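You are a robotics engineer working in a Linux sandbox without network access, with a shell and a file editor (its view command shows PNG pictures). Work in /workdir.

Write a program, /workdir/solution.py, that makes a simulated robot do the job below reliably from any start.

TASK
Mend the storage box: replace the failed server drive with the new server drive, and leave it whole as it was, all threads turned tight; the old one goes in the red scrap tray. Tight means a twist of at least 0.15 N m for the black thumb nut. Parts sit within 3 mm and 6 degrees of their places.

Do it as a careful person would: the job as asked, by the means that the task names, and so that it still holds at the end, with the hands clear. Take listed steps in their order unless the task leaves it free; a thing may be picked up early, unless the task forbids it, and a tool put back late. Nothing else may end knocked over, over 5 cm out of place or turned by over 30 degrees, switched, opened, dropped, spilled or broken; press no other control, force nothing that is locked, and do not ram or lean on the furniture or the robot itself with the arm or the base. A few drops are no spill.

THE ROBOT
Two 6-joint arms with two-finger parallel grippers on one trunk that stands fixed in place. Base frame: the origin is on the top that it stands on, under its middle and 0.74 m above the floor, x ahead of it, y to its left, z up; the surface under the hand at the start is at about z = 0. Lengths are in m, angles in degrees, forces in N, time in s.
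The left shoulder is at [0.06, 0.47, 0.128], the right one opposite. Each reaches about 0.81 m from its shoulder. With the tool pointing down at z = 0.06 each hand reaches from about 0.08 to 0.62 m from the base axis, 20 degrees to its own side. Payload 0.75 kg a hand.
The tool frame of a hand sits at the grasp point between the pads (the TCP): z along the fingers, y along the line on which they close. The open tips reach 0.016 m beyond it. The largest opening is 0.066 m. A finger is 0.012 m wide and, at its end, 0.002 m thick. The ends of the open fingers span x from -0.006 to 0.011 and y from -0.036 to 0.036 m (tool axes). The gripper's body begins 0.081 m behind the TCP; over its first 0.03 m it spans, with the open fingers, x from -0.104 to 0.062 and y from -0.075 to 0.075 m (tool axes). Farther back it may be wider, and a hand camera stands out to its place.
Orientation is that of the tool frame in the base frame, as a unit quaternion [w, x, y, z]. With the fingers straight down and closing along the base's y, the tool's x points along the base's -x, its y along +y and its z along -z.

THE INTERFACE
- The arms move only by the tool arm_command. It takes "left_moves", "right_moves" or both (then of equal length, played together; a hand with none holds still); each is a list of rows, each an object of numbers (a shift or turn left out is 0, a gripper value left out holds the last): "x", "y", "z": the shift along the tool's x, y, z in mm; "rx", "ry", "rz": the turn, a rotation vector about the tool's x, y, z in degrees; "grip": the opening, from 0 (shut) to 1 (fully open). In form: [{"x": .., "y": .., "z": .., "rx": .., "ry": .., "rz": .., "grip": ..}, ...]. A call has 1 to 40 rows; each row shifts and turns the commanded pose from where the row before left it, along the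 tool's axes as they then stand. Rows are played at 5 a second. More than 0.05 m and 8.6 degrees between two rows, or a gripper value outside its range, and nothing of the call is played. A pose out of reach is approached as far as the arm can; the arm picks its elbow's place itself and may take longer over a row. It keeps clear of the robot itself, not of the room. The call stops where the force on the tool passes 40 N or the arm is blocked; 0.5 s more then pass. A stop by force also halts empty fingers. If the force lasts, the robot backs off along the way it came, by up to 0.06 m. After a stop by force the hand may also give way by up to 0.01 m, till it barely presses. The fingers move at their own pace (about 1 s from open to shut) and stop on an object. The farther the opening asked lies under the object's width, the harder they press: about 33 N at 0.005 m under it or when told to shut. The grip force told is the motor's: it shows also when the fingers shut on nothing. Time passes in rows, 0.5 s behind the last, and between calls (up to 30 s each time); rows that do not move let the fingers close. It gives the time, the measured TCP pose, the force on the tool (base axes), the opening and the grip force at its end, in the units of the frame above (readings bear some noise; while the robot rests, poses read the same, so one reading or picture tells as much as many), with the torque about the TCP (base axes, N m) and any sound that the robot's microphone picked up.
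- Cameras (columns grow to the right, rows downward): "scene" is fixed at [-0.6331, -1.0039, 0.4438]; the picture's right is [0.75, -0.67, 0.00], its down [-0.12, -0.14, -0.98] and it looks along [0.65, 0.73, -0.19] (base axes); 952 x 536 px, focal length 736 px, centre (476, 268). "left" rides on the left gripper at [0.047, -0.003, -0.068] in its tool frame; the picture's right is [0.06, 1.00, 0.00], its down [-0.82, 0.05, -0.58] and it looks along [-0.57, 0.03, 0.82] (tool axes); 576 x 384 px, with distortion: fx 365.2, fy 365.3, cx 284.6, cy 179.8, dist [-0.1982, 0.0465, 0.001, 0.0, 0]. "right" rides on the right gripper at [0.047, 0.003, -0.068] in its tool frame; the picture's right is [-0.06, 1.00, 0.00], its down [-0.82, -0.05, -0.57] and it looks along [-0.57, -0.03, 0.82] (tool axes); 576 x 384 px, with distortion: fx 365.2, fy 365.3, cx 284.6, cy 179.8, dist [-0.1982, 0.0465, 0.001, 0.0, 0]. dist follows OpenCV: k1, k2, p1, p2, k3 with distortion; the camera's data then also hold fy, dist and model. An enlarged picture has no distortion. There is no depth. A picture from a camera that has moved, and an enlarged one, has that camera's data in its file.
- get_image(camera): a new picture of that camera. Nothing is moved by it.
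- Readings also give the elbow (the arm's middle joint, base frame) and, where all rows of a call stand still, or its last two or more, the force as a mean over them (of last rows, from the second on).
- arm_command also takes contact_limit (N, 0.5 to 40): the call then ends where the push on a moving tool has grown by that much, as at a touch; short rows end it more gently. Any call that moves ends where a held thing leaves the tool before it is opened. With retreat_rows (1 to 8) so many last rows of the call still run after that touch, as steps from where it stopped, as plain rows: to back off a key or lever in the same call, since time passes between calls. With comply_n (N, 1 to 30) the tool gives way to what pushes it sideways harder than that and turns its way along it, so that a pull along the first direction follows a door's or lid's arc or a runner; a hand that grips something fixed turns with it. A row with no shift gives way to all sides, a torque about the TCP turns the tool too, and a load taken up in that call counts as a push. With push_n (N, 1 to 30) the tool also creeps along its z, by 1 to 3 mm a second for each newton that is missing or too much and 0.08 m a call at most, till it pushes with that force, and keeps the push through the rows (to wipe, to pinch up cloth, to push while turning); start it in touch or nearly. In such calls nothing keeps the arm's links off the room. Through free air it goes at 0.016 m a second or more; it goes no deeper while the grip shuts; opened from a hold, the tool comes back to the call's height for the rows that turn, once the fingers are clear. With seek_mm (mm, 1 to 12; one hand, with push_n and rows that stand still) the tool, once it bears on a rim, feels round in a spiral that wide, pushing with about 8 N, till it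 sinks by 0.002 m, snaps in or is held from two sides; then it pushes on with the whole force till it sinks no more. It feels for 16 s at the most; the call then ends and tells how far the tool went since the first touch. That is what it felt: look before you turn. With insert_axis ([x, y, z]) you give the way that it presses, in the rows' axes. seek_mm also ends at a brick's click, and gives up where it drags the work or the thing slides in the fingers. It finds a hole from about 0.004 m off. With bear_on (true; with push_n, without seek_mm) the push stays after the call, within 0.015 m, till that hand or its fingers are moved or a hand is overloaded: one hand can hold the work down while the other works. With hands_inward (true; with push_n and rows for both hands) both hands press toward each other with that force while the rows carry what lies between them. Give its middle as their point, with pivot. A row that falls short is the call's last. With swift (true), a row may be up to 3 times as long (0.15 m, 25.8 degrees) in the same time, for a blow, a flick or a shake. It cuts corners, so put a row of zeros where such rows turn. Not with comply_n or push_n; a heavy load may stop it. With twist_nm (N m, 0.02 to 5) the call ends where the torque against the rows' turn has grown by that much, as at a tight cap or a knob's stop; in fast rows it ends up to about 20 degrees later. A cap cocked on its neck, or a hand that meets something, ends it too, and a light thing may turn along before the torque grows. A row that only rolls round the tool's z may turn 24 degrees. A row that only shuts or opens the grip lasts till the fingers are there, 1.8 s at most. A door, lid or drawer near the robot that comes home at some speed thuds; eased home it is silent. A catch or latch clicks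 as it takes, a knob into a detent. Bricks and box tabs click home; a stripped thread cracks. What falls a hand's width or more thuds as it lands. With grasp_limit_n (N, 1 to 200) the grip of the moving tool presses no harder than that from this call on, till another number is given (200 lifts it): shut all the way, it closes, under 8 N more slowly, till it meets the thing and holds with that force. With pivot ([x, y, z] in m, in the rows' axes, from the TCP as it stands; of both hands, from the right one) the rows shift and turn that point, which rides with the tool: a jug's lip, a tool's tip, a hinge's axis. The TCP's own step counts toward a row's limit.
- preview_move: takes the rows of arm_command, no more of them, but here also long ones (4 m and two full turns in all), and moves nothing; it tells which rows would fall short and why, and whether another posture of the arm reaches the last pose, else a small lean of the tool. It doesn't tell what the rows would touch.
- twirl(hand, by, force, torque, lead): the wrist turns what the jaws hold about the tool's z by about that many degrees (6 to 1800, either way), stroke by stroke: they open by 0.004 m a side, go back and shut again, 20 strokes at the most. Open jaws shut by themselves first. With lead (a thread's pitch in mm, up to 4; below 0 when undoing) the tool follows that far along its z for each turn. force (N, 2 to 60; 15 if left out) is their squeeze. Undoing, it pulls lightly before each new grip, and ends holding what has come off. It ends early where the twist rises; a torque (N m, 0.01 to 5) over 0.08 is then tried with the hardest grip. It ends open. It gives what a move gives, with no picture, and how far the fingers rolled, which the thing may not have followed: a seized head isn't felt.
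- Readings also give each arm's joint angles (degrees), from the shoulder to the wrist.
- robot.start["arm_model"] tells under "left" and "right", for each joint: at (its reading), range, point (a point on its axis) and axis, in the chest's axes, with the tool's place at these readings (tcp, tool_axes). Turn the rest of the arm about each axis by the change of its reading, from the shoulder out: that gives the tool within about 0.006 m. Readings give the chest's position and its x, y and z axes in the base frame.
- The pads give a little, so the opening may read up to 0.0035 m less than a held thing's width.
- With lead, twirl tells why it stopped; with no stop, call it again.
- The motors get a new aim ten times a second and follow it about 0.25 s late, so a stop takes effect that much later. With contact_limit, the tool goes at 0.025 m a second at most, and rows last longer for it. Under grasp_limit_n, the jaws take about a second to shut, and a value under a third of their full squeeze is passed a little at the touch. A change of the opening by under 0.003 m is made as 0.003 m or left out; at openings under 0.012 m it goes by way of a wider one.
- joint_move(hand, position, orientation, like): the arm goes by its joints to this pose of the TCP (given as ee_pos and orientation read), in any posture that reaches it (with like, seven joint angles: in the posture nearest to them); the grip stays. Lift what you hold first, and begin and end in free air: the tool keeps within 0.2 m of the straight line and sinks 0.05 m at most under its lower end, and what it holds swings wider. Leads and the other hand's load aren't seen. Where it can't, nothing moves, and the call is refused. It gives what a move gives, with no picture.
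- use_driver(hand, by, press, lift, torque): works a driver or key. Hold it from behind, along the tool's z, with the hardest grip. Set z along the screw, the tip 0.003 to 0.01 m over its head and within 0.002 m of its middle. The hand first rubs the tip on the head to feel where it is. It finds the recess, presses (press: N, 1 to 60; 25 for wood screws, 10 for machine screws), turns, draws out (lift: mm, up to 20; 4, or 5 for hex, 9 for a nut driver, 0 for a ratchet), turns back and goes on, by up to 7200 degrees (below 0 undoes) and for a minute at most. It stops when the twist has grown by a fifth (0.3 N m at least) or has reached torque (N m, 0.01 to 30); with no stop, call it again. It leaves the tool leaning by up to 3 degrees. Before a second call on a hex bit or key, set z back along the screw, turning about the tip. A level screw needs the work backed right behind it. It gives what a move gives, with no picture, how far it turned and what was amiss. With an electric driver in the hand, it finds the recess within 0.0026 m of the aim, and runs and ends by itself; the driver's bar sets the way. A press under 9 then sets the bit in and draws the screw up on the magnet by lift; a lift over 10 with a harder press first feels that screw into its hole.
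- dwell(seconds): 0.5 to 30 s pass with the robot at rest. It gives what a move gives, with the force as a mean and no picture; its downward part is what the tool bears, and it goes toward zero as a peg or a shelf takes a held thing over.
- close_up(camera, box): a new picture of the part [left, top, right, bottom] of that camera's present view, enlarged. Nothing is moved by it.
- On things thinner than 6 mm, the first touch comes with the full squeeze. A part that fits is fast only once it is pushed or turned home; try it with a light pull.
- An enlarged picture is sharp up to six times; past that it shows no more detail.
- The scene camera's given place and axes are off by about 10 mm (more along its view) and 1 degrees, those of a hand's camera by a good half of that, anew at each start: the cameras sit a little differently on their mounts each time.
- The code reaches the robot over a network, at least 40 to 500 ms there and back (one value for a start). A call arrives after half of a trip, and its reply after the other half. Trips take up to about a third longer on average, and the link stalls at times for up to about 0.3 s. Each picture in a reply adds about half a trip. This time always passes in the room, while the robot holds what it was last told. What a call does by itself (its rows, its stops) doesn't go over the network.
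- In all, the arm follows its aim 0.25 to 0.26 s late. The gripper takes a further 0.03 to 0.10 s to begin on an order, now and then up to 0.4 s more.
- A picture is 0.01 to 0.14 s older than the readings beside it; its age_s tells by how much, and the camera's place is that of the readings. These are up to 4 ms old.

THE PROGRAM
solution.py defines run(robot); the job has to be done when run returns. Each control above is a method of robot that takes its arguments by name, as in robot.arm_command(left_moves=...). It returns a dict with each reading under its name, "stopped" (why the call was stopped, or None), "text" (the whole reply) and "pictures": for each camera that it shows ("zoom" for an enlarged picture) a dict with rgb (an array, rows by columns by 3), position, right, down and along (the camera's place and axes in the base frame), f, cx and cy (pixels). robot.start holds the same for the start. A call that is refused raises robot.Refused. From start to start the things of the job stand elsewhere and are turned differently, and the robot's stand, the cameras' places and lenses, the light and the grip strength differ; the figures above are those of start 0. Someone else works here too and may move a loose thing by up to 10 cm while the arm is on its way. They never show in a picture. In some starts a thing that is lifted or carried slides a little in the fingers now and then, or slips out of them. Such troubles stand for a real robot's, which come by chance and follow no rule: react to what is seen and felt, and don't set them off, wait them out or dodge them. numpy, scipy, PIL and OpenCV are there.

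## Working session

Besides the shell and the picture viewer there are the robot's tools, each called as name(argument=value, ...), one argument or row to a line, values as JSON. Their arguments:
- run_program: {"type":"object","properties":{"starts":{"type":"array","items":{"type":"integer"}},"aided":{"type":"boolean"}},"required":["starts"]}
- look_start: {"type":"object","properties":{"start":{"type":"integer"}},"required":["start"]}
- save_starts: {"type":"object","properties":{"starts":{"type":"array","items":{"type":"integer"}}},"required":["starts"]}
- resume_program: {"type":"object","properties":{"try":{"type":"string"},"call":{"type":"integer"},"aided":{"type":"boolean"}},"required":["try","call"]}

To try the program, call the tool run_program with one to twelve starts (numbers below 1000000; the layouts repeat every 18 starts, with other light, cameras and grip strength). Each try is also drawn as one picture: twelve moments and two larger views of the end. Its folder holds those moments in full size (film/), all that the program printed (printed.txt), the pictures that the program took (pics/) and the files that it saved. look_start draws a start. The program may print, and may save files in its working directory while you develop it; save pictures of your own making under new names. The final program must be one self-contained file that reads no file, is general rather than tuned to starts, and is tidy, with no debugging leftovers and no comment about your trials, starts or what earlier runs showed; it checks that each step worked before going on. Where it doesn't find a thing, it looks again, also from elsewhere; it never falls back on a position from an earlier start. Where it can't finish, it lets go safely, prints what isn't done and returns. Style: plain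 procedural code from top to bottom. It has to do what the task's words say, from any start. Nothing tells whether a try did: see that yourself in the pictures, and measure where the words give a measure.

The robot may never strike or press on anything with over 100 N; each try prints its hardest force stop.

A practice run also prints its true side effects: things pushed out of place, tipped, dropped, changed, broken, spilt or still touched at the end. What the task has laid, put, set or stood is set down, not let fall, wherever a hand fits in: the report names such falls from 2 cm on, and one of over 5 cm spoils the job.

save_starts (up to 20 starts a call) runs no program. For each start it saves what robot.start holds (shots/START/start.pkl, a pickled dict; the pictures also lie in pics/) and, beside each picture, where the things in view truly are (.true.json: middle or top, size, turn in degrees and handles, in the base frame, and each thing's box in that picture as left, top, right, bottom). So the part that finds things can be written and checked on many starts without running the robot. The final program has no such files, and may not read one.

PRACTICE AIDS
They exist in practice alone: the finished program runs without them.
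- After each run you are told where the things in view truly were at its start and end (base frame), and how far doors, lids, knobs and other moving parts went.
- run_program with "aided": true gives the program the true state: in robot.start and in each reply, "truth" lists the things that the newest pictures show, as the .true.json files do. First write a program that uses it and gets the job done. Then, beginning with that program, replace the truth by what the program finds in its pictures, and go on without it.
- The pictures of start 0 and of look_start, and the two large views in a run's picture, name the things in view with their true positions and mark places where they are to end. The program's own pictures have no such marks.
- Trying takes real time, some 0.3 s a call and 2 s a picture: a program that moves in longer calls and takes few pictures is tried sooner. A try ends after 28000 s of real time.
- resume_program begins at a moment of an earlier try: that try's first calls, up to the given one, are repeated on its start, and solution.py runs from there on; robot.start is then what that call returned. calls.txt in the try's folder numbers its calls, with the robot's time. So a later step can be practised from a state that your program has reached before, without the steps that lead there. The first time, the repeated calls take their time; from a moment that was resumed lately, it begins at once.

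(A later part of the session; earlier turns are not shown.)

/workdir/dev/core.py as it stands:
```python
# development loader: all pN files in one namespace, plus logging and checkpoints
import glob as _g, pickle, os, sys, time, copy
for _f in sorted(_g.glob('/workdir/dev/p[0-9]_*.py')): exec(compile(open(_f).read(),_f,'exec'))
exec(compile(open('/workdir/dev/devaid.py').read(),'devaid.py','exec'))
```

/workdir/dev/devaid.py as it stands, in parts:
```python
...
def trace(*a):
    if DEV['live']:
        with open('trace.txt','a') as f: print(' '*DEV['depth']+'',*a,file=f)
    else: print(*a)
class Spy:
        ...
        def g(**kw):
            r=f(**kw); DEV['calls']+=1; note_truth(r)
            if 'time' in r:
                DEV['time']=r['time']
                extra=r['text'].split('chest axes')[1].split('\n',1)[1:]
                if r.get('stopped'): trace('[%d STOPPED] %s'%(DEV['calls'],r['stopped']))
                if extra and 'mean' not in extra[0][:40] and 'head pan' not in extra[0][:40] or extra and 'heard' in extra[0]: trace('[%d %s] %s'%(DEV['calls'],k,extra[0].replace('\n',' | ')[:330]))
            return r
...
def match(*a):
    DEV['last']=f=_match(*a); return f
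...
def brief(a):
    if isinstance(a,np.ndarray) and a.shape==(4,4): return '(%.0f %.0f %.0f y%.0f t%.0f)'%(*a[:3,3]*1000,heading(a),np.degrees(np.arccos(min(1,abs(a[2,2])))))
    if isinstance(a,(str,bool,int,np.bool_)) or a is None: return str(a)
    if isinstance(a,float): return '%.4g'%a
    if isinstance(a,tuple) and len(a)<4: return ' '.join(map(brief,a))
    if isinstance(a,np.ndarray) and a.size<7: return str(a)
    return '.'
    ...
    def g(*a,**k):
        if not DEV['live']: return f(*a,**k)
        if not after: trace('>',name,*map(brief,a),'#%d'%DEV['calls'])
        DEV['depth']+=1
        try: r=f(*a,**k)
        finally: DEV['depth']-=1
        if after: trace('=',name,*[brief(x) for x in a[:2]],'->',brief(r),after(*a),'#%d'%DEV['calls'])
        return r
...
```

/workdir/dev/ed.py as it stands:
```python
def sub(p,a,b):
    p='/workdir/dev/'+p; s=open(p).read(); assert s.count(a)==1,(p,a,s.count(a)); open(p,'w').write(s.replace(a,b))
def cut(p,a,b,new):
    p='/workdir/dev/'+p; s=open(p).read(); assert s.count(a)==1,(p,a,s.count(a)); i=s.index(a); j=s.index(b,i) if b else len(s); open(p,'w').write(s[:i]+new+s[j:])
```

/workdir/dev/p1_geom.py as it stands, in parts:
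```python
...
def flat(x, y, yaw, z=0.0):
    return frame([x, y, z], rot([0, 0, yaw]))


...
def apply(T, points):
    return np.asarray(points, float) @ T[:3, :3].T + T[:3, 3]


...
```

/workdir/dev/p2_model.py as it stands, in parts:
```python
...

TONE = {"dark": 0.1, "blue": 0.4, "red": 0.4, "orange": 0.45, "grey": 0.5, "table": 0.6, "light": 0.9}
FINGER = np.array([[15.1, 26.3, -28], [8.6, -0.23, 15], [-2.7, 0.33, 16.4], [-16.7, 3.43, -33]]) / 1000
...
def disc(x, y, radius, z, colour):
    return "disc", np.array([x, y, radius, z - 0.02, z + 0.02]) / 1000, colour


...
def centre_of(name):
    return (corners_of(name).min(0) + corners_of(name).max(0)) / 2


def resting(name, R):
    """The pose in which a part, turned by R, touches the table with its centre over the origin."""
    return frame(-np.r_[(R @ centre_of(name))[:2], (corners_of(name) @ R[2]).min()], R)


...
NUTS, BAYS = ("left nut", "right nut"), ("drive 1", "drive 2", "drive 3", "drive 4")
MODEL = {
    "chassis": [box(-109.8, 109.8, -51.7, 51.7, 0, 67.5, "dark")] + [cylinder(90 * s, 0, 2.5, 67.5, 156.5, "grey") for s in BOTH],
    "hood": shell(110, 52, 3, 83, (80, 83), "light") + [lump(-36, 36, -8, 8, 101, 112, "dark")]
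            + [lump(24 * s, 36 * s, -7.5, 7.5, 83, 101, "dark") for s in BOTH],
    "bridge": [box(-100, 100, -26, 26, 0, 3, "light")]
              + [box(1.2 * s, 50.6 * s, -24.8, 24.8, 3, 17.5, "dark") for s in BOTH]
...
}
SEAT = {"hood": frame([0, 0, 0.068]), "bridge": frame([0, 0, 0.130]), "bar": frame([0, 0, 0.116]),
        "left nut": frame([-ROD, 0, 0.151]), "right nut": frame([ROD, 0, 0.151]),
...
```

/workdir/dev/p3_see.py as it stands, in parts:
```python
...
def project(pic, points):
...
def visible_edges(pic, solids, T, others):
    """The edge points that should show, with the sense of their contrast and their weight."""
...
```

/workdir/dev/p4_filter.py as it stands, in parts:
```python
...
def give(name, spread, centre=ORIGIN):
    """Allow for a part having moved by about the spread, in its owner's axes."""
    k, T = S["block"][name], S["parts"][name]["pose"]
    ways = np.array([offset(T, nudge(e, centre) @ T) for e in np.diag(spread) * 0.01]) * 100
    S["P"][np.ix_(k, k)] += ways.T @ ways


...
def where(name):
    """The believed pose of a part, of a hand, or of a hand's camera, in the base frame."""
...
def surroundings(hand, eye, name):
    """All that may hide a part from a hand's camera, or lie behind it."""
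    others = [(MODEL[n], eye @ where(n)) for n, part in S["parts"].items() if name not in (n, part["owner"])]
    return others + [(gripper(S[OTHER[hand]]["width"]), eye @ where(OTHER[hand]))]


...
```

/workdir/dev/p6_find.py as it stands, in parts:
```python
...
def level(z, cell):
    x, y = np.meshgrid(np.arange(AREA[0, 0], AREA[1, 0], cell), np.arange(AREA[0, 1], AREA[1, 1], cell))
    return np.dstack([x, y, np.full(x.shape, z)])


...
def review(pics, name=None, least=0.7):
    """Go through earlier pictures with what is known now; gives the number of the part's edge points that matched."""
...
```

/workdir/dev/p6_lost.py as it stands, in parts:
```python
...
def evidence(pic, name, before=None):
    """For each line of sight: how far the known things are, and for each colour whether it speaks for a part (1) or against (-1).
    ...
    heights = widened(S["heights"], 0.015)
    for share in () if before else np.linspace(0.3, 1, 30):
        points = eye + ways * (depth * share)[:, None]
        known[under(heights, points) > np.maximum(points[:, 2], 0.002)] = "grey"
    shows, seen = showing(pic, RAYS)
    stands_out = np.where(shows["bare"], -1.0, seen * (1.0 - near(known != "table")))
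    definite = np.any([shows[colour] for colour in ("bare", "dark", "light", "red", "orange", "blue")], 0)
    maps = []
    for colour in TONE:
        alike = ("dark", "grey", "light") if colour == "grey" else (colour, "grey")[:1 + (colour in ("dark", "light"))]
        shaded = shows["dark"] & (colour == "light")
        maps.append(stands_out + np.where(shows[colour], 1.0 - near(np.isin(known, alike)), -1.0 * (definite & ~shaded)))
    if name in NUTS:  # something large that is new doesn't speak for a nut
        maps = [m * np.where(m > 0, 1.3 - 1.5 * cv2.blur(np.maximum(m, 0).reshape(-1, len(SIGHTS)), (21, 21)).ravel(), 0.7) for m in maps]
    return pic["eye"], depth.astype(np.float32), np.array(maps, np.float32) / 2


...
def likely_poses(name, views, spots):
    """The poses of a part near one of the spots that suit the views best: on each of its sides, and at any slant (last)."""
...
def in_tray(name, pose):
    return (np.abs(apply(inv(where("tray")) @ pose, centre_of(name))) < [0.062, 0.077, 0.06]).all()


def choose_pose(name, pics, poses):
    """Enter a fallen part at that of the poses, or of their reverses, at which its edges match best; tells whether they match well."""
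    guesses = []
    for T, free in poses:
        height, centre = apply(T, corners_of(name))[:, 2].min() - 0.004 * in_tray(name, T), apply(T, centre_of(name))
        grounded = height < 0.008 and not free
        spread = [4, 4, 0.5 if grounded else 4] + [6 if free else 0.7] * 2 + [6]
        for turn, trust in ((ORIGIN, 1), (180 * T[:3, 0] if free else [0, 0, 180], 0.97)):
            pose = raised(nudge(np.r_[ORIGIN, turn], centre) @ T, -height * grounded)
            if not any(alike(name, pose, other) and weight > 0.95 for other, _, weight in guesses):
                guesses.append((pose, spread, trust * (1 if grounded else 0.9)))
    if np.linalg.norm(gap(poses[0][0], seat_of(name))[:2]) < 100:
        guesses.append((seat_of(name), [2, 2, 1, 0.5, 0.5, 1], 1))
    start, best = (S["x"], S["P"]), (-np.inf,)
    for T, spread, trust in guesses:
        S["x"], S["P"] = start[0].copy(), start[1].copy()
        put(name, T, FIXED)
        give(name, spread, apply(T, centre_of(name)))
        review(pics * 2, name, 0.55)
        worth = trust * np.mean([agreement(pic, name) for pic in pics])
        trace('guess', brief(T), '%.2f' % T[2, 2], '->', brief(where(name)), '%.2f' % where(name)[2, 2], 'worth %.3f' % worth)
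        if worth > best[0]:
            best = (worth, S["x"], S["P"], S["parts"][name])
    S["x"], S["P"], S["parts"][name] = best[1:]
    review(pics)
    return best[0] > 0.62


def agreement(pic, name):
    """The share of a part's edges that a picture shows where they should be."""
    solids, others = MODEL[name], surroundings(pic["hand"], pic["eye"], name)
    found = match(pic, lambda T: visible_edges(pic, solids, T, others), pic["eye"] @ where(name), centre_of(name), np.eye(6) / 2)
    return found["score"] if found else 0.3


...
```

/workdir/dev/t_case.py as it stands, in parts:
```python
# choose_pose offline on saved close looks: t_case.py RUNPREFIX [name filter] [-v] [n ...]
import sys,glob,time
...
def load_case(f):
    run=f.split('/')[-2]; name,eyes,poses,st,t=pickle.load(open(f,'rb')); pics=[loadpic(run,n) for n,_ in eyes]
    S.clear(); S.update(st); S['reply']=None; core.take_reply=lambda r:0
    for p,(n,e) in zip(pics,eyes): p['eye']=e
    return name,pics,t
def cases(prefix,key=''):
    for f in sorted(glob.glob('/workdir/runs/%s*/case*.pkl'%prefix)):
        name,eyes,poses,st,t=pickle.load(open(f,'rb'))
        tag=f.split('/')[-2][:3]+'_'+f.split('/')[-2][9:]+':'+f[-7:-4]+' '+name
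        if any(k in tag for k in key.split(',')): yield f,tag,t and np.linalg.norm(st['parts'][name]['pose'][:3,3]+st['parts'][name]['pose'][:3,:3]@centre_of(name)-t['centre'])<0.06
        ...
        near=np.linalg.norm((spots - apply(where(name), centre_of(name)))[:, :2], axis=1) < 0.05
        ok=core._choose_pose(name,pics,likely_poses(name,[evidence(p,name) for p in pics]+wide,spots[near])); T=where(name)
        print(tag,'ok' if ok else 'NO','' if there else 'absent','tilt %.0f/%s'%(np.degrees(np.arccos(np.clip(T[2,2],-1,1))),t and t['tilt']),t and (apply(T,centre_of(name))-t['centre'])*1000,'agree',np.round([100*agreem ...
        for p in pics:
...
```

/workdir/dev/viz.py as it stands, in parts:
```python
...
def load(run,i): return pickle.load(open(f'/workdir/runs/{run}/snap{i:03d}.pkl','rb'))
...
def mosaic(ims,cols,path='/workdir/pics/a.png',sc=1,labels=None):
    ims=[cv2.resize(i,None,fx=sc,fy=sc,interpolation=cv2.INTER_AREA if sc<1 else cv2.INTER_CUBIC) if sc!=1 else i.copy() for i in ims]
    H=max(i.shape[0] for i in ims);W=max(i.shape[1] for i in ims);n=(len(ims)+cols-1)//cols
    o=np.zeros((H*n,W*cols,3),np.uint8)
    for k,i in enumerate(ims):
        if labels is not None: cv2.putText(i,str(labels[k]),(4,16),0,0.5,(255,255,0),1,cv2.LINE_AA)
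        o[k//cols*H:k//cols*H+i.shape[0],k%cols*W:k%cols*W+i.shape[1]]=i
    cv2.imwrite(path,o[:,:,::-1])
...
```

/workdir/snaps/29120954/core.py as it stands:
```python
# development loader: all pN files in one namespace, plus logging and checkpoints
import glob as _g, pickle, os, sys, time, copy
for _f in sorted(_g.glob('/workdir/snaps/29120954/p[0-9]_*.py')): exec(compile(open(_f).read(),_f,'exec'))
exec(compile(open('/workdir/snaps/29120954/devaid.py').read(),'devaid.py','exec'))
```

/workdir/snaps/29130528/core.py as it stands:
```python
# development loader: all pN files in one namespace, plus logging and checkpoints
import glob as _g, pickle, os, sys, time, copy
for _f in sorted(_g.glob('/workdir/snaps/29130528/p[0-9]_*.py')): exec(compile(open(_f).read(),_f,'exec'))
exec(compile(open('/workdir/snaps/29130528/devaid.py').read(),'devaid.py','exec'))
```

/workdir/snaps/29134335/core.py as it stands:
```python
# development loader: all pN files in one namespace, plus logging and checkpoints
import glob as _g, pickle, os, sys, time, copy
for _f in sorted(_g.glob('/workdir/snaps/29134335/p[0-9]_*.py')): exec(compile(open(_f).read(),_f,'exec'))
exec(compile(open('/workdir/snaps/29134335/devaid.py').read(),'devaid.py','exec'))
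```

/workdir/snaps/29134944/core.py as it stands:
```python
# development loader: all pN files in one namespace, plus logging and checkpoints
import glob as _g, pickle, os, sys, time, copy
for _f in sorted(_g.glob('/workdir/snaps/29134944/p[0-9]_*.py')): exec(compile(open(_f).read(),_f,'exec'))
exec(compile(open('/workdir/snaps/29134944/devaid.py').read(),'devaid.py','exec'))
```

```bash
cd /workdir/dev; export OMP_NUM_THREADS=1 OPENBLAS_NUM_THREADS=1; cat > t_updown.py <<'E'
import sys
from core import *
import core
from t_case import load_case, cases
core.trace=lambda *a:0
def fits(name,pics):
    out=[]
    for pic in pics:
        solids, others = MODEL[name], surroundings(pic["hand"], pic["eye"], name)
        f = match(pic, lambda T: visible_edges(pic, solids, T, others), pic["eye"] @ where(name), centre_of(name), np.eye(6) / 2)
        out.append((f['count'],f['count']/max(f['score'],1e-3)) if f else (0,0))
    return np.array(out)
for pre in sys.argv[1].split(','):
  for f,tag,there in cases(pre,'nut'):
    if not there: continue
    name,pics,t=load_case(f)
    if 20<t['tilt']<160: continue
    poses=pickle.load(open(f,'rb'))[2]; c=apply(poses[0][0],centre_of(name)); z=0.004*in_tray(name,poses[0][0])
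    start=(S['x'].copy(),S['P'].copy()); res=[]
    for up in (1,-1):
        S['x'],S['P']=start[0].copy(),start[1].copy()
        T=flat(c[0],c[1],0,z)@resting(name,rot([0 if up>0 else 180,0,0])); put(name,T,FIXED); give(name,[4,4,.5,.7,.7,6],apply(T,centre_of(name)))
        review(pics*2,name,0.55); r=fits(name,pics); res.append('%s %3.0f/%3.0f %s'%('U' if up>0 else 'D',*r.sum(0),np.round(100*r[:,0]/np.maximum(r[:,1],1)).astype(int)))
    print(tag,'tilt',t['tilt'],*res,flush=True)
E
python3 t_updown.py 056 > /tmp/a.txt & python3 t_updown.py 052,053,054,055 > /tmp/b.txt; wait; cat /tmp/a.txt /tmp/b.txt
```

```text
056_57:076 left nut tilt 180 U 342/364 [91 92 97 96] D 363/423 [83 84 88 89]
056_57:102 left nut tilt 174 U 323/343 [89 96 93 99] D 350/406 [81 88 83 95]
056_57:116 left nut tilt 180 U 307/346 [89 87 93 85] D 350/419 [82 81 91 80]
056_57:125 left nut tilt 180 U 336/351 [89 97 99 99] D 379/414 [91 93 93 90]
056_57:138 left nut tilt 180 U 322/349 [94 93 90 91] D 360/417 [90 88 87 82]
056_57:151 left nut tilt 0 U 196/313 [66 64 51 66] D 107/375 [42  8 15 45]
056_57:199 left nut tilt 0 U 173/311 [60 65 64 28] D  71/376 [12 42  8 10]
056_57:287 left nut tilt 0 U 210/343 [66 55 58 65] D 186/395 [48 48 42 50]
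056_91:063 left nut tilt 180 U 320/349 [85 98 92 92] D 343/408 [78 90 83 84]
056_91:089 left nut tilt 180 U 323/352 [96 83 91 96] D 365/428 [89 75 84 93]
056_91:115 left nut tilt 0 U 323/352 [90 97 89 92] D 326/411 [83 80 75 79]
056_91:129 left nut tilt 0 U 288/355 [82 76 84 82] D 218/402 [51 52 65 50]
056_91:155 left nut tilt 0 U 266/322 [81 82 75 97] D 260/378 [64 72 63 80]
056_91:164 left nut tilt 0 U 189/224 [ 79 100  72  97] D 188/264 [64 76 66 83]
056_91:181 left nut tilt 0 U 281/339 [87 74 93 79] D 276/392 [76 60 81 67]
056_91:199 left nut tilt 0 U 274/318 [86 74 88 99] D 263/374 [74 63 73 72]
056_91:225 left nut tilt 0 U 302/358 [76 94 76 90] D 299/413 [63 83 66 78]
056_91:234 left nut tilt 0 U 286/335 [87 92 88 75] D 290/391 [80 77 77 64]
056_91:252 left nut tilt 0 U 337/360 [96 82 98 97] D 330/409 [86 68 84 85]
056_94:068 left nut tilt 180 U 332/356 [97 91 93 91] D 367/423 [91 82 88 85]
056_94:094 left nut tilt 180 U 304/336 [84 92 94 91] D 338/407 [77 84 89 82]
056_94:117 left nut tilt 180 U 300/318 [91 99 98 92] D 327/374 [86 88 89 87]
056_94:126 left nut tilt 180 U 328/349 [82 98 98 97] D 358/406 [82 87 92 92]
056_94:139 left nut tilt 180 U 327/351 [93 93 89 98] D 344/406 [88 81 78 93]
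056_94:152 left nut tilt 0 U 289/358 [69 80 86 88] D 274/415 [54 63 75 71]
056_97:060 left nut tilt 0 U 210/353 [54 52 77 54] D 188/413 [38 38 65 41]
056_97:068 left nut tilt 0 U 179/363 [ 7 76 65 49] D 148/414 [ 4 55 47 38]
056_97:164 left nut tilt 0 U 185/317 [60 49 51 86] D 126/345 [41 37  7 67]Traceback (most recent call last):
  File "/workdir/dev/t_updown.py", line 18, in <module>
    poses=pickle.load(open(f,'rb'))[2]; c=apply(poses[0][0],centre_of(name)); z=0.004*in_tray(name,poses[0][0])
                                          ~~~~~^^^^^^^^^^^^^^^^^^^^^^^^^^^^^
  File "/workdir/dev/p1_geom.py", line 54, in apply
    return np.asarray(points, float) @ T[:3, :3].T + T[:3, 3]
                                       ~^^^^^^^^
IndexError: too many indices for array: array is 1-dimensional, but 2 were indexed
```

```bash
cd /workdir/dev; export OMP_NUM_THREADS=1 OPENBLAS_NUM_THREADS=1; cat > /tmp/e.py <<'E'
from ed import *
sub('p6_lost.py','''        worth = trust * np.mean([agreement(pic, name) for pic in pics])
        trace('guess', brief(T), '%.2f' % T[2, 2], '->', brief(where(name)), '%.2f' % where(name)[2, 2], 'worth %.3f' % worth)
        if worth > best[0]:
            best = (worth, S["x"], S["P"], S["parts"][name])
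    S["x"], S["P"], S["parts"][name] = best[1:]
    review(pics)
    return best[0] > 0.62
''','''        shares, counts = np.array([agreement(pic, name) for pic in pics]).T
        worth = trust * (counts.sum() * shares.mean()**0.25 if name in NUTS else shares.mean())  # a nut's collar adds faint edges
        trace('guess', brief(T), '%.2f' % T[2, 2], '->', brief(where(name)), '%.2f' % where(name)[2, 2], 'worth %.3f' % worth)
        if worth > best[0]:
            best = (worth, S["x"], S["P"], S["parts"][name], trust * np.sort(shares)[-3:].mean())
    S["x"], S["P"], S["parts"][name] = best[1:4]
    review(pics)
    DEV['share'] = best[4]
    return best[4] > 0.62
''')
sub('p6_lost.py','''    """The share of a part's edges that a picture shows where they should be."""''','''    """The share and the number of a part's edge points that a picture shows where they should be."""''')
sub('p6_lost.py','''    return found["score"] if found else 0.3''','''    return (found["score"], found["count"]) if found else (0.3, 0)''')
sub('t_case.py',"np.round([100*agreement(p,name) for p in pics]).astype(int)","np.round([100*agreement(p,name)[0] for p in pics]).astype(int),'%.2f'%DEV['share']")
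sub('t_case.py',"        ok=core._choose_pose(name,pics,likely_poses(name,[evidence(p,name) for p in pics]+wide,spots[near]));","        DEV['share']=0; ps=likely_poses(name,[evidence(p,name) for p in pics]+wide,spots[near]); ok=ps and core._choose_pose(name,pics,ps);")
E
PYTHONPATH=/workdir/dev python3 /tmp/e.py; (timeout 570 python3 t_case.py 056 nut -a > /tmp/a.txt 2>&1 &  timeout 570 python3 t_case.py 05[2345] nut -a > /tmp/b.txt 2>&1; wait); cat /tmp/a.txt /tmp/b.txt
```

```text
056_57:063 left nut ok  tilt 90/90 [3.5903 4.0638 0.6533] agree [93 72 82 91] 0.88 5s
056_57:076 left nut ok  tilt 180/180 [ 3.8779  5.5233 -0.2449] agree [83 85 88 86] 0.86 8s
056_57:089 left nut ok  tilt 90/90 [3.966  5.9772 1.0162] agree [89 87 95 77] 0.90 7s
056_57:102 left nut ok  tilt 180/174 [ 3.7663  6.1289 -1.3016] agree [81 89 84 94] 0.89 7s
056_57:116 left nut ok  tilt 179/180 [ 4.3606  5.916  -0.0337] agree [82 79 91 80] 0.84 7s
056_57:125 left nut ok  tilt 180/180 [ 4.9403  6.4806 -0.0059] agree [89 92 93 89] 0.91 8s
056_57:138 left nut ok  tilt 180/180 [ 2.8393  6.398  -0.2018] agree [88 88 87 83] 0.88 8s
056_57:151 left nut ok  tilt 0/0 [ 7.1005  5.0633 -0.0352] agree [62 63 49 68] 0.64 7s
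056_57:159 left nut NO absent tilt 152/0 [-19.4263  76.8485   1.7612] agree [0 5 3 0] 0.02 4s
056_57:199 left nut ok  tilt 0/0 [ 6.2551  4.7054 -0.009 ] agree [58 65 63 25] 0.62 7s
056_57:207 left nut NO absent tilt 115/0 [ 142.1138 -708.0918    3.48  ] agree [ 0 10 31  0] 0.12 2s
056_57:271 left nut NO absent tilt 146/0 [  67.4773  863.1743 -145.1278] agree [ 0  0 22  4] 0.09 5s
056_57:279 left nut NO absent tilt 90/0 [ -30.6137  839.6998 -146.1   ] agree [30  0 19  0] 0.16 4s
056_57:287 left nut ok  tilt 0/0 [ 6.2492  4.1539 -0.1107] agree [65 59 59 66] 0.64 6s
056_57:303 left nut NO absent tilt 180/0 [ 174.1121 -712.8895 -150.4627] agree [ 0 11 20  7] 0.13 5s
056_91:055 left nut ok absent tilt 180/180 [-2.9366  3.4275 -0.3814] agree [ 79  82  94 100] 0.92 5s
056_91:063 left nut ok  tilt 179/180 [-2.9944  4.6384 -0.2327] agree [80 90 81 84] 0.86 6s
056_91:076 left nut ok  tilt 90/90 [-3.3555  4.6274  1.025 ] agree [89 99 74 83] 0.90 6s
056_91:089 left nut ok  tilt 180/180 [-3.4264  3.5352 -0.281 ] agree [89 76 84 92] 0.88 8s
056_91:102 left nut ok  tilt 90/90 [-3.421   5.4985  1.0641] agree [92 84 94 78] 0.90 6s
056_91:115 left nut ok  tilt 0/0 [-3.7146  5.7145 -0.2575] agree [92 96 89 90] 0.93 7s
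056_91:129 left nut ok  tilt 0/0 [-5.2997  1.9981 -0.167 ] agree [82 76 85 84] 0.84 7s
056_91:138 left nut ok absent tilt 0/0 [-4.4955  2.0865 -0.3144] agree [ 85  84  86 100] 0.90 7s
056_91:147 left nut NO absent tilt 90/0 [-8.4746  6.3082 24.8765] agree [16  5  3  9] 0.09 3s
056_91:155 left nut ok  tilt 0/0 [-3.5774  2.1613 -0.1698] agree [82 85 76 98] 0.88 8s
056_91:164 left nut ok  tilt 0/0 [-3.0583  2.0379 -0.3223] agree [ 84 100  71  95] 0.93 7s
056_91:181 left nut ok  tilt 0/0 [-2.561   1.9455 -0.2369] agree [88 75 93 79] 0.86 8s
056_91:190 left nut ok absent tilt 0/0 [-2.9245  2.7305 -0.3274] agree [ 79 100  99  87] 0.95 7s
056_91:199 left nut ok  tilt 0/0 [-3.693   1.7324 -0.3223] agree [85 74 89 97] 0.91 8s
056_91:208 left nut ok absent tilt 0/0 [-2.7475  1.7826 -0.3412] agree [98 99 71 88] 0.95 8s
056_91:217 left nut NO absent tilt 128/0 [-6.1958  0.017   6.9864] agree [16 17 22 11] 0.17 3s
056_91:225 left nut ok  tilt 0/0 [-3.7766  2.5417 -0.2801] agree [77 94 75 88] 0.87 8s
056_91:234 left nut ok  tilt 0/0 [-3.6456  1.6501 -0.3745] agree [92 93 88 77] 0.90 7s
056_91:243 left nut ok absent tilt 0/0 [-3.0078  1.4663 -0.378 ] agree [100  77  91  88] 0.92 6s
056_91:252 left nut ok  tilt 0/0 [-4.3211  2.0421 -0.2281] agree [97 83 97 98] 0.97 8s
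056_94:055 left nut ok  tilt 90/90 [7.4376 1.6117 0.7727] agree [89 91 88 84] 0.89 6s
056_94:068 left nut ok  tilt 179/180 [ 5.8398  3.8056 -0.2544] agree [92 82 87 85] 0.88 7s
056_94:081 left nut ok  tilt 90/90 [7.5279 2.9365 1.0007] agree [91 73 92 76] 0.86 7s
056_94:094 left nut ok  tilt 180/180 [ 6.4538  2.126  -0.3867] agree [75 85 87 82] 0.84 6s
056_94:108 left nut ok  tilt 91/90 [6.4366 2.5194 0.9288] agree [83 68 92 84] 0.83 6s
056_94:117 left nut ok  tilt 180/180 [ 6.5723  2.7761 -0.2772] agree [85 88 87 87] 0.87 8s
056_94:126 left nut ok  tilt 180/180 [ 6.8043  3.2892 -0.0744] agree [81 87 92 90] 0.90 7s
056_94:139 left nut ok  tilt 180/180 [ 7.1058  2.9715 -0.2022] agree [87 82 78 93] 0.87 7s
056_94:152 left nut ok  tilt 0/0 [6.0426 3.3317 0.0434] agree [67 79 84 88] 0.85 7s
056_97:060 left nut ok  tilt 0/0 [-2.8675  0.6608 -0.5   ] agree [59 51 75 54] 0.63 6s
056_97:068 left nut ok  tilt 0/0 [-1.6179  0.7589 -0.5   ] agree [58 76 65 49] 0.66 6s
056_97:164 left nut ok  tilt 0/0 [-2.9408  0.479  -0.3678] agree [55 50 51 87] 0.63 6s
056_97:188 left nut NO absent tilt 180/0 [  89.3052 -905.1865   -4.4627] agree [ 3 11  5  0] 0.06 6s
052_81:122 left nut NO absent tilt 95/0 [ 95.4132 -37.8201  34.0688] agree [44  1 47 22] 0.00 1s
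052_81:130 left nut NO absent tilt 102/90 [  15.7161 -174.6314    0.4129] agree [1 0 0 0] 0.01 7s
052_81:138 left nut NO absent tilt 40/0 [-265.0365  861.1746   31.1391] agree [0 0 0 0] 0.00 2s
052_81:146 left nut NO absent tilt 84/0 [ 95.4079 -36.3151  36.704 ] agree [31  4 41 21] 0.00 1s
052_82:086 right nut ok  tilt 0/0 [ 1.367   0.8362 -0.433 ] agree [98 96 95 82] 0.96 7s
052_82:094 right nut NO absent tilt 89/0 [-83.2796 -32.3933   7.1487] agree [4 0 0 3] 0.02 5s
052_82:102 right nut NO absent tilt 42/0 [-74.0355   4.8686   4.4397] agree [0 0 0 0] 0.00 2s
052_82:110 right nut NO absent tilt 90/0 [-77.8423  84.3375   9.0343] agree [0 0 0 3] 0.00 1s
052_82:118 right nut NO absent tilt 158/0 [-241.101  -203.1573   45.875 ] agree [ 0  2  0 19] 0.00 1s
052_82:150 right nut ok  tilt 0/0 [ 1.0925  0.88   -0.5193] agree [92 96 94 96] 0.95 6s
052_82:213 left nut ok  tilt 90/90 [2.3492 0.3172 0.6909] agree [82 90 82 82] 0.84 6s
052_82:245 left nut ok  tilt 90/90 [1.8865 0.1928 0.7713] agree [72 79 95 72] 0.82 7s
052_82:310 right nut NO absent tilt 146/None None agree [ 9  8  7 11] 0.10 9s
052_82:318 right nut ok  tilt 0/0 [ 1.1877  1.0507 -0.1813] agree [97 99 98 94] 0.98 8s
052_82:355 right nut NO absent tilt 90/None None agree [13  7 14 16] 0.14 5s
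052_82:363 right nut NO absent tilt 90/None None agree [0 0 6 4] 0.03 3s
052_82:371 right nut NO absent tilt 20/None None agree [0 0 0 0] 0.00 1s
052_82:379 right nut NO absent tilt 4/90 [-64.9517 -46.957   -4.6143] agree [ 0  7 30 30] 0.00 1s
052_82:387 right nut NO absent tilt 72/90 [-125.0986 -206.7949   13.0899] agree [1 0 2 3] 0.00 2s
052_82:419 right nut NO absent tilt 146/90 [172.6924 531.7411   1.8722] agree [ 7  8 12 17] 0.12 7s
052_82:427 right nut NO absent tilt 66/None None agree [0 0 0 2] 0.00 1s
052_82:435 right nut NO absent tilt 90/None None agree [23  4  0  0] 0.08 4s
052_82:443 right nut NO absent tilt 30/None None agree [0 0 0 0] 0.00 2s
052_82:451 right nut NO absent tilt 166/90 [-388.8201 -158.0727   -2.7245] agree [0 0 0 0] 0.00 2s
052_83:123 left nut ok  tilt 0/0 [-3.4143  0.3095 -0.1896] agree [94 93 96 99] 0.97 7s
052_83:160 right nut NO absent tilt 180/None None agree [11  0  3  3] 0.06 8s
052_83:168 right nut NO absent tilt 97/None None agree [0 0 0 0] 0.00 2s
052_83:176 right nut NO absent tilt 99/None None agree [55 48 67 37] 0.00 1s
052_83:184 right nut NO absent tilt 102/None None agree [0 2 7 2] 0.00 1s
052_83:192 right nut NO absent tilt 174/None None agree [0 0 1 2] 0.00 1s
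052_83:224 right nut NO absent tilt 90/None None agree [ 0 17 30 22] 0.20 8s
052_83:232 right nut NO absent tilt 75/None None agree [0 0 0 0] 0.00 2s
052_83:240 right nut NO absent tilt 100/None None agree [0 0 0 0] 0.00 2s
052_83:248 right nut NO absent tilt 87/None None agree [44 51 53 41] 0.00 1s
052_83:256 right nut NO absent tilt 29/0 [-208.9404 1038.0788   17.8018] agree [0 0 3 0] 0.00 2s
052_85:121 left nut ok  tilt 89/90 [ 3.1371 -4.0019  0.9488] agree [91 93 77 81] 0.84 8s
052_85:134 left nut ok  tilt 180/0 [ 1.7007 -3.887   0.4918] agree [78 77 70 82] 0.79 9s
052_85:172 right nut NO absent tilt 157/0 [-306.7597 -469.5358   57.9885] agree [ 0  0 10  3] 0.00 3s
052_85:180 right nut NO absent tilt 135/0 [-385.4686 -613.7636    8.7228] agree [0 0 0 0] 0.00 2s
052_85:188 right nut NO absent tilt 0/90 [-93.6521 288.6855  -3.5   ] agree [30 30 30  0] 0.30 2s
052_85:196 right nut NO absent tilt 54/0 [-231.4537 -616.9287   33.8187] agree [0 0 0 0] 0.00 2s
052_85:204 right nut NO absent tilt 143/None None agree [2 1 0 0] 0.00 2s
052_85:236 right nut NO absent tilt 156/0 [-138.0553 -374.9436   30.6048] agree [ 0  0 30  0] 0.09 4s
052_85:244 right nut NO absent tilt 92/90 [-186.1086  502.3691    2.025 ] agree [1 3 0 2] 0.00 2s
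052_85:252 right nut NO absent tilt 139/90 [-303.9696  375.3703    3.9259] agree [0 0 0 0] 0.00 2s
052_85:260 right nut NO absent tilt 42/90 [-113.2807  410.7953   59.3085] agree [ 5 63 23 23] 0.00 2s
052_85:268 right nut NO absent tilt 82/90 [-91.7444 280.1552  -0.5363] agree [30  0 30 30] 0.27 3s
053_57:048 left nut ok absent tilt 0/0 [ 5.0399  6.5064 -0.5698] agree [86 93 99 97] 0.97 7s
054_57:048 left nut ok  tilt 180/0 [ 4.4724  4.9579 -0.071 ] agree [83 66 67 70] 0.78 6s
054_96:102 right nut ok  tilt 179/0 [4.5811 1.1232 0.7635] agree [81 78 76 81] 0.80 9s
054_96:115 right nut ok  tilt 0/0 [ 3.5852  2.0992 -0.0909] agree [97 92 95 98] 0.97 6s
```

```bash
cd /workdir/dev; export OMP_NUM_THREADS=1 OPENBLAS_NUM_THREADS=1; python3 t_case.py 05[24] "85:134,57:048,96:102" -v | cut -c1-160; cat > /tmp/v.py <<'E'
import sys; sys.path.insert(0,'/workdir/dev')
from core import *
from t_case import load_case
from viz import mosaic
ims=[]
for f in ('052_start85/case134','054_start57/case048','054_start96/case102','056_start91/case063'):
    name,pics,t=load_case('/workdir/runs/%s.pkl'%f)
    for p in pics:
        im=p['rgb']; h,w=im.shape[:2]; im=cv2.resize(im,(360,360),interpolation=cv2.INTER_AREA)[50:310,50:310]
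        ims.append((255*(im/255.)**0.7).astype(np.uint8))
mosaic(ims,4,sc=1.2,labels=['']*len(ims))
E
python3 /tmp/v.py
```

```text
    likely [(104, np.float64(1.0), True), (103, np.float64(-1.0), False), (103, np.float64(1.0), False), (98, np.float64(0.0), False), (97, np.float64(0.0), Fal
    guess (491 300 -2 y-76 t1) 1.00 -> (489 301 1 y-77 t0) 1.00 worth 262.342
    guess (491 300 13 y-76 t1) -1.00 -> (489 301 19 y-74 t0) -1.00 worth 260.660
    guess (491 300 15 y-72 t0) -1.00 -> (490 300 16 y-75 t0) -1.00 worth 289.911
    guess (491 300 0 y19 t0) 1.00 -> (489 301 0 y20 t0) 1.00 worth 287.371
    guess (494 292 12 y-157 t90) 0.00 -> (494 292 12 y-157 t90) 0.00 worth 65.996
    guess (488 306 12 y23 t90) 0.00 -> (488 306 12 y23 t90) 0.00 worth 50.827
    guess (490 305 19 y16 t34) -0.83 -> (490 305 19 y16 t34) -0.83 worth 95.894
    guess (492 297 19 y-164 t34) -0.83 -> (492 297 19 y-164 t34) -0.83 worth 68.164
052_85:134 left nut ok  tilt 180/0 [ 1.7007 -3.887   0.4918] agree [78 77 70 82] 0.79 7s
    likely [(36, np.float64(0.6), True), (32, np.float64(-0.8), False), (30, np.float64(1.0), False), (29, np.float64(0.0), False), (29, np.float64(0.0), False)
    guess (279 298 8 y11 t56) 0.56 -> (279 298 8 y11 t56) 0.56 worth 18.121
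    guess (270 290 16 y11 t56) -0.56 -> (270 290 16 y11 t56) -0.56 worth 24.768
    guess (276 294 23 y-66 t34) -0.83 -> (276 294 23 y-66 t34) -0.83 worth 33.355
    guess (268 290 23 y114 t34) -0.83 -> (268 290 23 y114 t34) -0.83 worth 25.061
    guess (273 293 4 y63 t0) 1.00 -> (272 292 4 y63 t0) 1.00 worth 254.493
    guess (276 301 16 y-20 t90) 0.00 -> (276 301 16 y-20 t90) 0.00 worth 20.222
    guess (271 286 16 y160 t90) 0.00 -> (271 286 16 y160 t90) 0.00 worth 10.884
    guess (273 294 19 y63 t0) -1.00 -> (272 292 19 y63 t0) -1.00 worth 262.016
054_57:048 left nut ok  tilt 180/0 [ 4.4724  4.9579 -0.071 ] agree [83 66 67 70] 0.78 5s
    likely [(95, np.float64(-1.0), True), (94, np.float64(1.0), False), (94, np.float64(-1.0), False), (88, np.float64(0.0), False), (87, np.float64(0.0), False
    guess (127 -734 17 y87 t17) -0.95 -> (126 -732 20 y87 t1) -1.00 worth 293.850
    guess (124 -730 2 y87 t17) 0.95 -> (126 -732 2 y87 t1) 1.00 worth 279.590
    guess (126 -732 0 y-22 t0) 1.00 -> (126 -732 1 y-22 t1) 1.00 worth 320.167
    guess (126 -732 15 y-116 t0) -1.00 -> (125 -733 16 y-117 t1) -1.00 worth 323.616
    guess (136 -732 12 y-84 t90) 0.00 -> (136 -732 12 y-84 t90) 0.00 worth 81.549
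    guess (121 -733 12 y96 t90) 0.00 -> (121 -733 12 y96 t90) 0.00 worth 55.923
    guess (127 -723 12 y-9 t90) 0.00 -> (129 -725 12 y-26 t90) -0.00 worth 79.435
    guess (125 -738 12 y171 t90) 0.00 -> (125 -738 12 y171 t90) 0.00 worth 53.219
    guess (127 -737 19 y-168 t34) -0.83 -> (127 -737 19 y-168 t34) -0.83 worth 114.013
    guess (125 -729 19 y12 t34) -0.83 -> (126 -729 19 y15 t33) -0.84 worth 68.374
054_96:102 right nut ok  tilt 179/0 [4.5811 1.1232 0.7635] agree [81 78 76 81] 0.80 7s
```

View /workdir/pics/a.png

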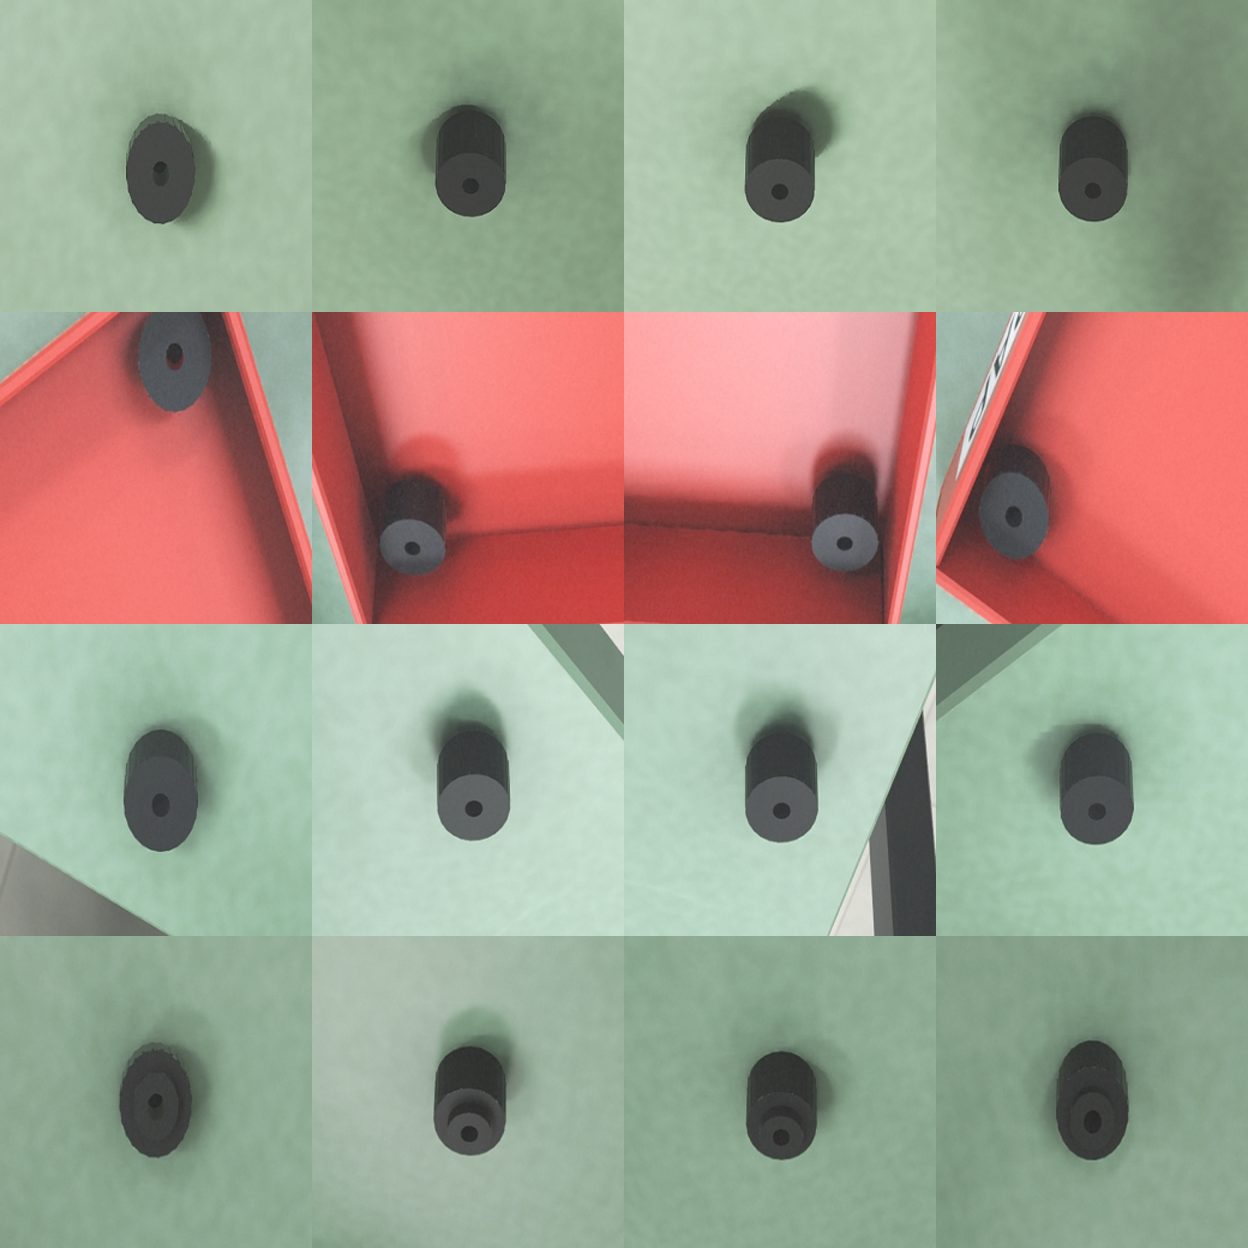

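```bash
cd /workdir/dev; export OMP_NUM_THREADS=1 OPENBLAS_NUM_THREADS=1; cat > t_updown.py <<'E'
import sys
from core import *
import core
from t_case import load_case, cases
core.trace=lambda *a:0
TONE['hole']=0.0
HOLES=[disc(0,0,2.5,z,'hole') for z in (0,15)]
def fits(name,pics,solids):
    out=[]
    for pic in pics:
        others = surroundings(pic["hand"], pic["eye"], name)
        f = match(pic, lambda T: visible_edges(pic, solids, T, others), pic["eye"] @ where(name), centre_of(name), np.eye(6) / 2)
        out.append((f['count'],f['score']) if f else (0,0.3))
    return np.array(out)
def texture(name,pics):
    r,a=np.meshgrid(np.linspace(0.004,0.0105,8),np.linspace(0,6.28,40)); P=np.c_[(r*np.cos(a)).ravel(),(r*np.sin(a)).ravel(),0*r.ravel()+0.015]; out=[]
    for pic in pics:
        u=project(pic,apply(pic['eye']@where(name),P)).round().astype(int); g=cv2.GaussianBlur(pic['rgb'].astype(np.float32).mean(2),(0,0),2)
        v=g[np.clip(u[:,1],0,g.shape[0]-1),np.clip(u[:,0],0,g.shape[1]-1)]; out.append((np.median(v)-np.percentile(v,4))/np.median(v))
    return np.round(100*np.array(out)).astype(int)
spots=np.vstack([level(z, 0.01).reshape(-1, 3) for z in np.arange(0.008, 0.22, 0.016)])
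for pre in sys.argv[1].split(','):
  for f,tag,there in cases(pre,'nut'):
    if not there: continue
    name,pics,t=load_case(f)
    if 20<t['tilt']<160: continue
    poses=pickle.load(open(f,'rb'))[2]; T0=poses[0][0] if isinstance(poses[0],tuple) else poses[0]; c=apply(T0,centre_of(name)); z=0.004*in_tray(name,T0)
    start=(S['x'].copy(),S['P'].copy()); res=[]; tex=None
    for up in (1,-1):
        S['x'],S['P']=start[0].copy(),start[1].copy()
        T=flat(c[0],c[1],0,z)@resting(name,rot([0 if up>0 else 180,0,0])); put(name,T,FIXED); give(name,[4,4,.5,.7,.7,6],apply(T,centre_of(name)))
        review(pics*2,name,0.55); a=fits(name,pics,MODEL[name]); b=fits(name,pics,MODEL[name]+HOLES); res.append([a[:,0].sum(),a[:,1].mean(),b[:,0].sum(),b[:,1].mean()])
        if up>0: tex=texture(name,pics)
    r=np.array(res[1])/res[0]
    print(tag[:10],'tilt %3d'%t['tilt'],'plain count %.2f share %.2f | holes count %.2f share %.2f'%tuple(r),'tex',tex,flush=True)
E
python3 t_updown.py 056 > /tmp/a.txt & python3 t_updown.py 052,053,054,055 > /tmp/b.txt; wait; cat /tmp/a.txt /tmp/b.txt | sort -k3 -n
```

```text
052_82:086 tilt   0 plain count 1.00 share 0.90 | holes count 0.96 share 0.88 tex [3 4 3 5]
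052_82:150 tilt   0 plain count 0.99 share 0.89 | holes count 0.98 share 0.89 tex [4 4 3 5]
052_82:318 tilt   0 plain count 1.00 share 0.85 | holes count 0.94 share 0.82 tex [4 4 2 3]
052_83:123 tilt   0 plain count 1.02 share 0.86 | holes count 0.99 share 0.85 tex [3 3 5 3]
052_85:134 tilt   0 plain count 1.05 share 0.86 | holes count 0.99 share 0.84 tex [1 2 4 3]
054_57:048 tilt   0 plain count 1.02 share 0.90 | holes count 0.98 share 0.87 tex [12 29 23 18]
054_96:102 tilt   0 plain count 1.05 share 0.87 | holes count 0.99 share 0.83 tex [2 3 3 2]
054_96:115 tilt   0 plain count 0.97 share 0.82 | holes count 0.96 share 0.83 tex [2 2 2 2]
056_57:151 tilt   0 plain count 0.55 share 0.45 | holes count 0.56 share 0.46 tex [ 6  6 11 18]
056_57:199 tilt   0 plain count 0.41 share 0.34 | holes count 0.39 share 0.32 tex [ 6  4 11  6]
056_57:287 tilt   0 plain count 0.88 share 0.77 | holes count 0.87 share 0.77 tex [ 5 21  7  6]
056_91:115 tilt   0 plain count 1.01 share 0.86 | holes count 0.98 share 0.85 tex [2 3 4 2]
056_91:129 tilt   0 plain count 0.75 share 0.67 | holes count 0.75 share 0.68 tex [10 12  8 16]
056_91:155 tilt   0 plain count 0.98 share 0.83 | holes count 0.99 share 0.86 tex [11  8 19 11]
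056_91:164 tilt   0 plain count 0.99 share 0.83 | holes count 0.94 share 0.82 tex [36 12 25  7]
056_91:181 tilt   0 plain count 0.98 share 0.85 | holes count 0.99 share 0.87 tex [ 7 13 16 12]
056_91:199 tilt   0 plain count 0.96 share 0.81 | holes count 0.96 share 0.83 tex [11 25  6  4]
056_91:225 tilt   0 plain count 0.99 share 0.86 | holes count 0.98 share 0.86 tex [13  6  5  6]
056_91:234 tilt   0 plain count 1.01 share 0.87 | holes count 0.99 share 0.86 tex [3 4 3 5]
056_91:252 tilt   0 plain count 0.98 share 0.86 | holes count 0.99 share 0.88 tex [2 3 2 2]
056_94:152 tilt   0 plain count 0.95 share 0.82 | holes count 0.95 share 0.83 tex [4 6 4 3]
056_97:060 tilt   0 plain count 0.90 share 0.77 | holes count 0.66 share 0.58 tex [23 25 36 20]
056_97:068 tilt   0 plain count 0.83 share 0.73 | holes count 0.83 share 0.75 tex [30 41 27 27]
056_97:164 tilt   0 plain count 0.68 share 0.62 | holes count 0.64 share 0.61 tex [26 18 27 11]
056_57:102 tilt 174 plain count 1.08 share 0.92 | holes count 1.10 share 0.96 tex [22 36 23 42]
056_57:076 tilt 180 plain count 1.06 share 0.91 | holes count 1.05 share 0.92 tex [22 23 37 32]
056_57:116 tilt 180 plain count 1.14 share 0.94 | holes count 1.14 share 0.96 tex [23 22 21 29]
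056_57:125 tilt 180 plain count 1.13 share 0.95 | holes count 1.15 share 0.99 tex [26 32 39 23]
056_57:138 tilt 180 plain count 1.12 share 0.94 | holes count 1.13 share 0.96 tex [16 29 29 23]
056_91:063 tilt 180 plain count 1.07 share 0.91 | holes count 1.08 share 0.94 tex [15 46 30 20]
056_91:089 tilt 180 plain count 1.13 share 0.93 | holes count 1.17 share 0.98 tex [33 29 28 46]
056_94:068 tilt 180 plain count 1.11 share 0.93 | holes count 1.12 share 0.96 tex [38 26 30 26]
056_94:094 tilt 180 plain count 1.11 share 0.92 | holes count 1.16 share 0.99 tex [26 40 25 25]
056_94:117 tilt 180 plain count 1.09 share 0.92 | holes count 1.14 share 0.99 tex [21 54 22 38]
056_94:126 tilt 180 plain count 1.09 share 0.94 | holes count 1.10 share 0.96 tex [23 37 49 22]
056_94:139 tilt 180 plain count 1.05 share 0.91 | holes count 1.04 share 0.91 tex [13 27 26 38]
```

```bash
cd /workdir/dev; export OMP_NUM_THREADS=1 OPENBLAS_NUM_THREADS=1; cat > /tmp/e.py <<'E'
from ed import *
sub('p2_model.py','''"table": 0.6, "light": 0.9}''','''"table": 0.6, "light": 0.9, "hole": 0.0}''')
sub('p2_model.py','''SEAT = {"hood"''','''NUT_HOLES = [disc(0, 0, 2.5, z, "hole") for z in (0, 15)]
SEAT = {"hood"''')
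sub('p6_lost.py','''    for colour in TONE:
''','''    for colour in list(TONE)[:-1]:
''')
sub('p6_lost.py','''    solids, others = MODEL[name], surroundings(pic["hand"], pic["eye"], name)
    found = match(''','''    solids, others = MODEL[name] + NUT_HOLES * (name in NUTS), surroundings(pic["hand"], pic["eye"], name)
    found = match(''')
sub('p6_lost.py','''shares.mean()**0.25 if''','''shares.mean()**0.1 if''')
sub('p6_lost.py','''    return best[4] > 0.62
''','''    return best[4] > (0.5 if name in NUTS else 0.66)
''')
E
PYTHONPATH=/workdir/dev python3 /tmp/e.py; (timeout 570 python3 t_case.py 05[2346] nut > /tmp/a.txt 2>&1 &  timeout 570 python3 t_case.py 05[2345] hood,bar,bridge,drive -a > /tmp/b.txt 2>&1; wait); awk '{split($6,a,"/"); d=a[1]-a[2]; if ($4!="ok"||d>10||d<-10) print}' /tmp/a.txt; wc -l /tmp/a.txt; cut -c1-130 /tmp/b.txt
```

```text
46 /tmp/a.txt
052_82:487 bar ok  tilt 0/0 [ 1.0117 -0.0029 -0.2187] agree [100 100 100 100] 1.00 9s
052_82:520 bridge ok  tilt 0/0 [ 0.8818  1.4931 -0.2631] agree [71 90 79 86] 0.85 7s
052_82:554 hood ok  tilt 90/90 [ 1.3242  0.7765 -0.0401] agree [ 99 100  96  93] 0.98 17s
052_82:585 hood ok  tilt 90/90 [ 1.371   0.7559 -0.1116] agree [100 100 100  92] 1.00 17s
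052_82:589 hood ok  tilt 90/90 [ 1.7411  0.5543 -0.0824] agree [100  95  97  89] 0.98 18s
052_83:295 bar ok  tilt 179/180 [-2.9489 -0.072  -0.09  ] agree [83 96 96 97] 0.96 6s
052_83:325 bar ok  tilt 180/180 [-2.6898  0.4258 -0.166 ] agree [84 96 96 95] 0.96 7s
052_83:360 bridge NO absent tilt 79/180 [-490.2549 1072.9998  222.4455] agree [30 30 30 17] 0.27 4s
052_83:364 bridge NO absent tilt 90/180 [-504.4493 1183.403   197.9676] agree [30 30 30 76] 0.41 5s
052_83:368 bridge NO absent tilt 90/180 [-471.5697 1202.4899  195.941 ] agree [30 30 76 30] 0.41 7s
052_83:372 bridge NO absent tilt 90/180 [-466.0023  990.7274  200.9453] agree [30 30 30 81] 0.42 6s
052_83:376 bridge NO absent tilt 90/180 [-427.1451 1294.9033  193.0164] agree [30 73 30  0] 0.41 8s
052_83:404 bridge NO absent tilt 74/None None agree [30 30 30 48] 0.32 5s
052_83:408 bridge NO absent tilt 90/None None agree [30 30 30 90] 0.46 5s
052_83:412 bridge NO absent tilt 65/None None agree [30 30 30 53] 0.34 5s
052_83:416 bridge NO absent tilt 83/None None agree [30 30 88 30] 0.44 7s
052_83:420 bridge NO absent tilt 77/None None agree [30  7 84 30] 0.43 8s
052_83:453 hood ok  tilt 146/146 [-4.0191  0.2521  0.9816] agree [ 97 100  99  93] 0.95 21s
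052_83:457 hood ok  tilt 146/146 [-3.3808 -0.0613  0.8382] agree [ 97 100  99  94] 0.96 19s
052_85:307 bar ok  tilt 1/0 [-5.7826 -3.6293 -0.0247] agree [ 99  99  99 100] 1.00 6s
052_85:340 bridge ok  tilt 180/180 [-4.9332 -4.8904 -0.0196] agree [100  97  84  84] 0.94 10s
052_85:371 bridge ok  tilt 180/180 [-5.061  -4.6895  0.0094] agree [100  99  81  97] 0.99 10s
052_85:380 bridge ok absent tilt 0/0 [-7.2136 -5.1135 -0.1156] agree [80 83 91 87] 0.88 5s
052_85:413 hood ok  tilt 146/146 [-2.3858 -2.9151  0.6281] agree [ 99  98 100  96] 0.96 19s
052_85:417 hood ok  tilt 145/146 [-9.4347 -2.412   0.4713] agree [98 88 93 92] 0.92 17s
```

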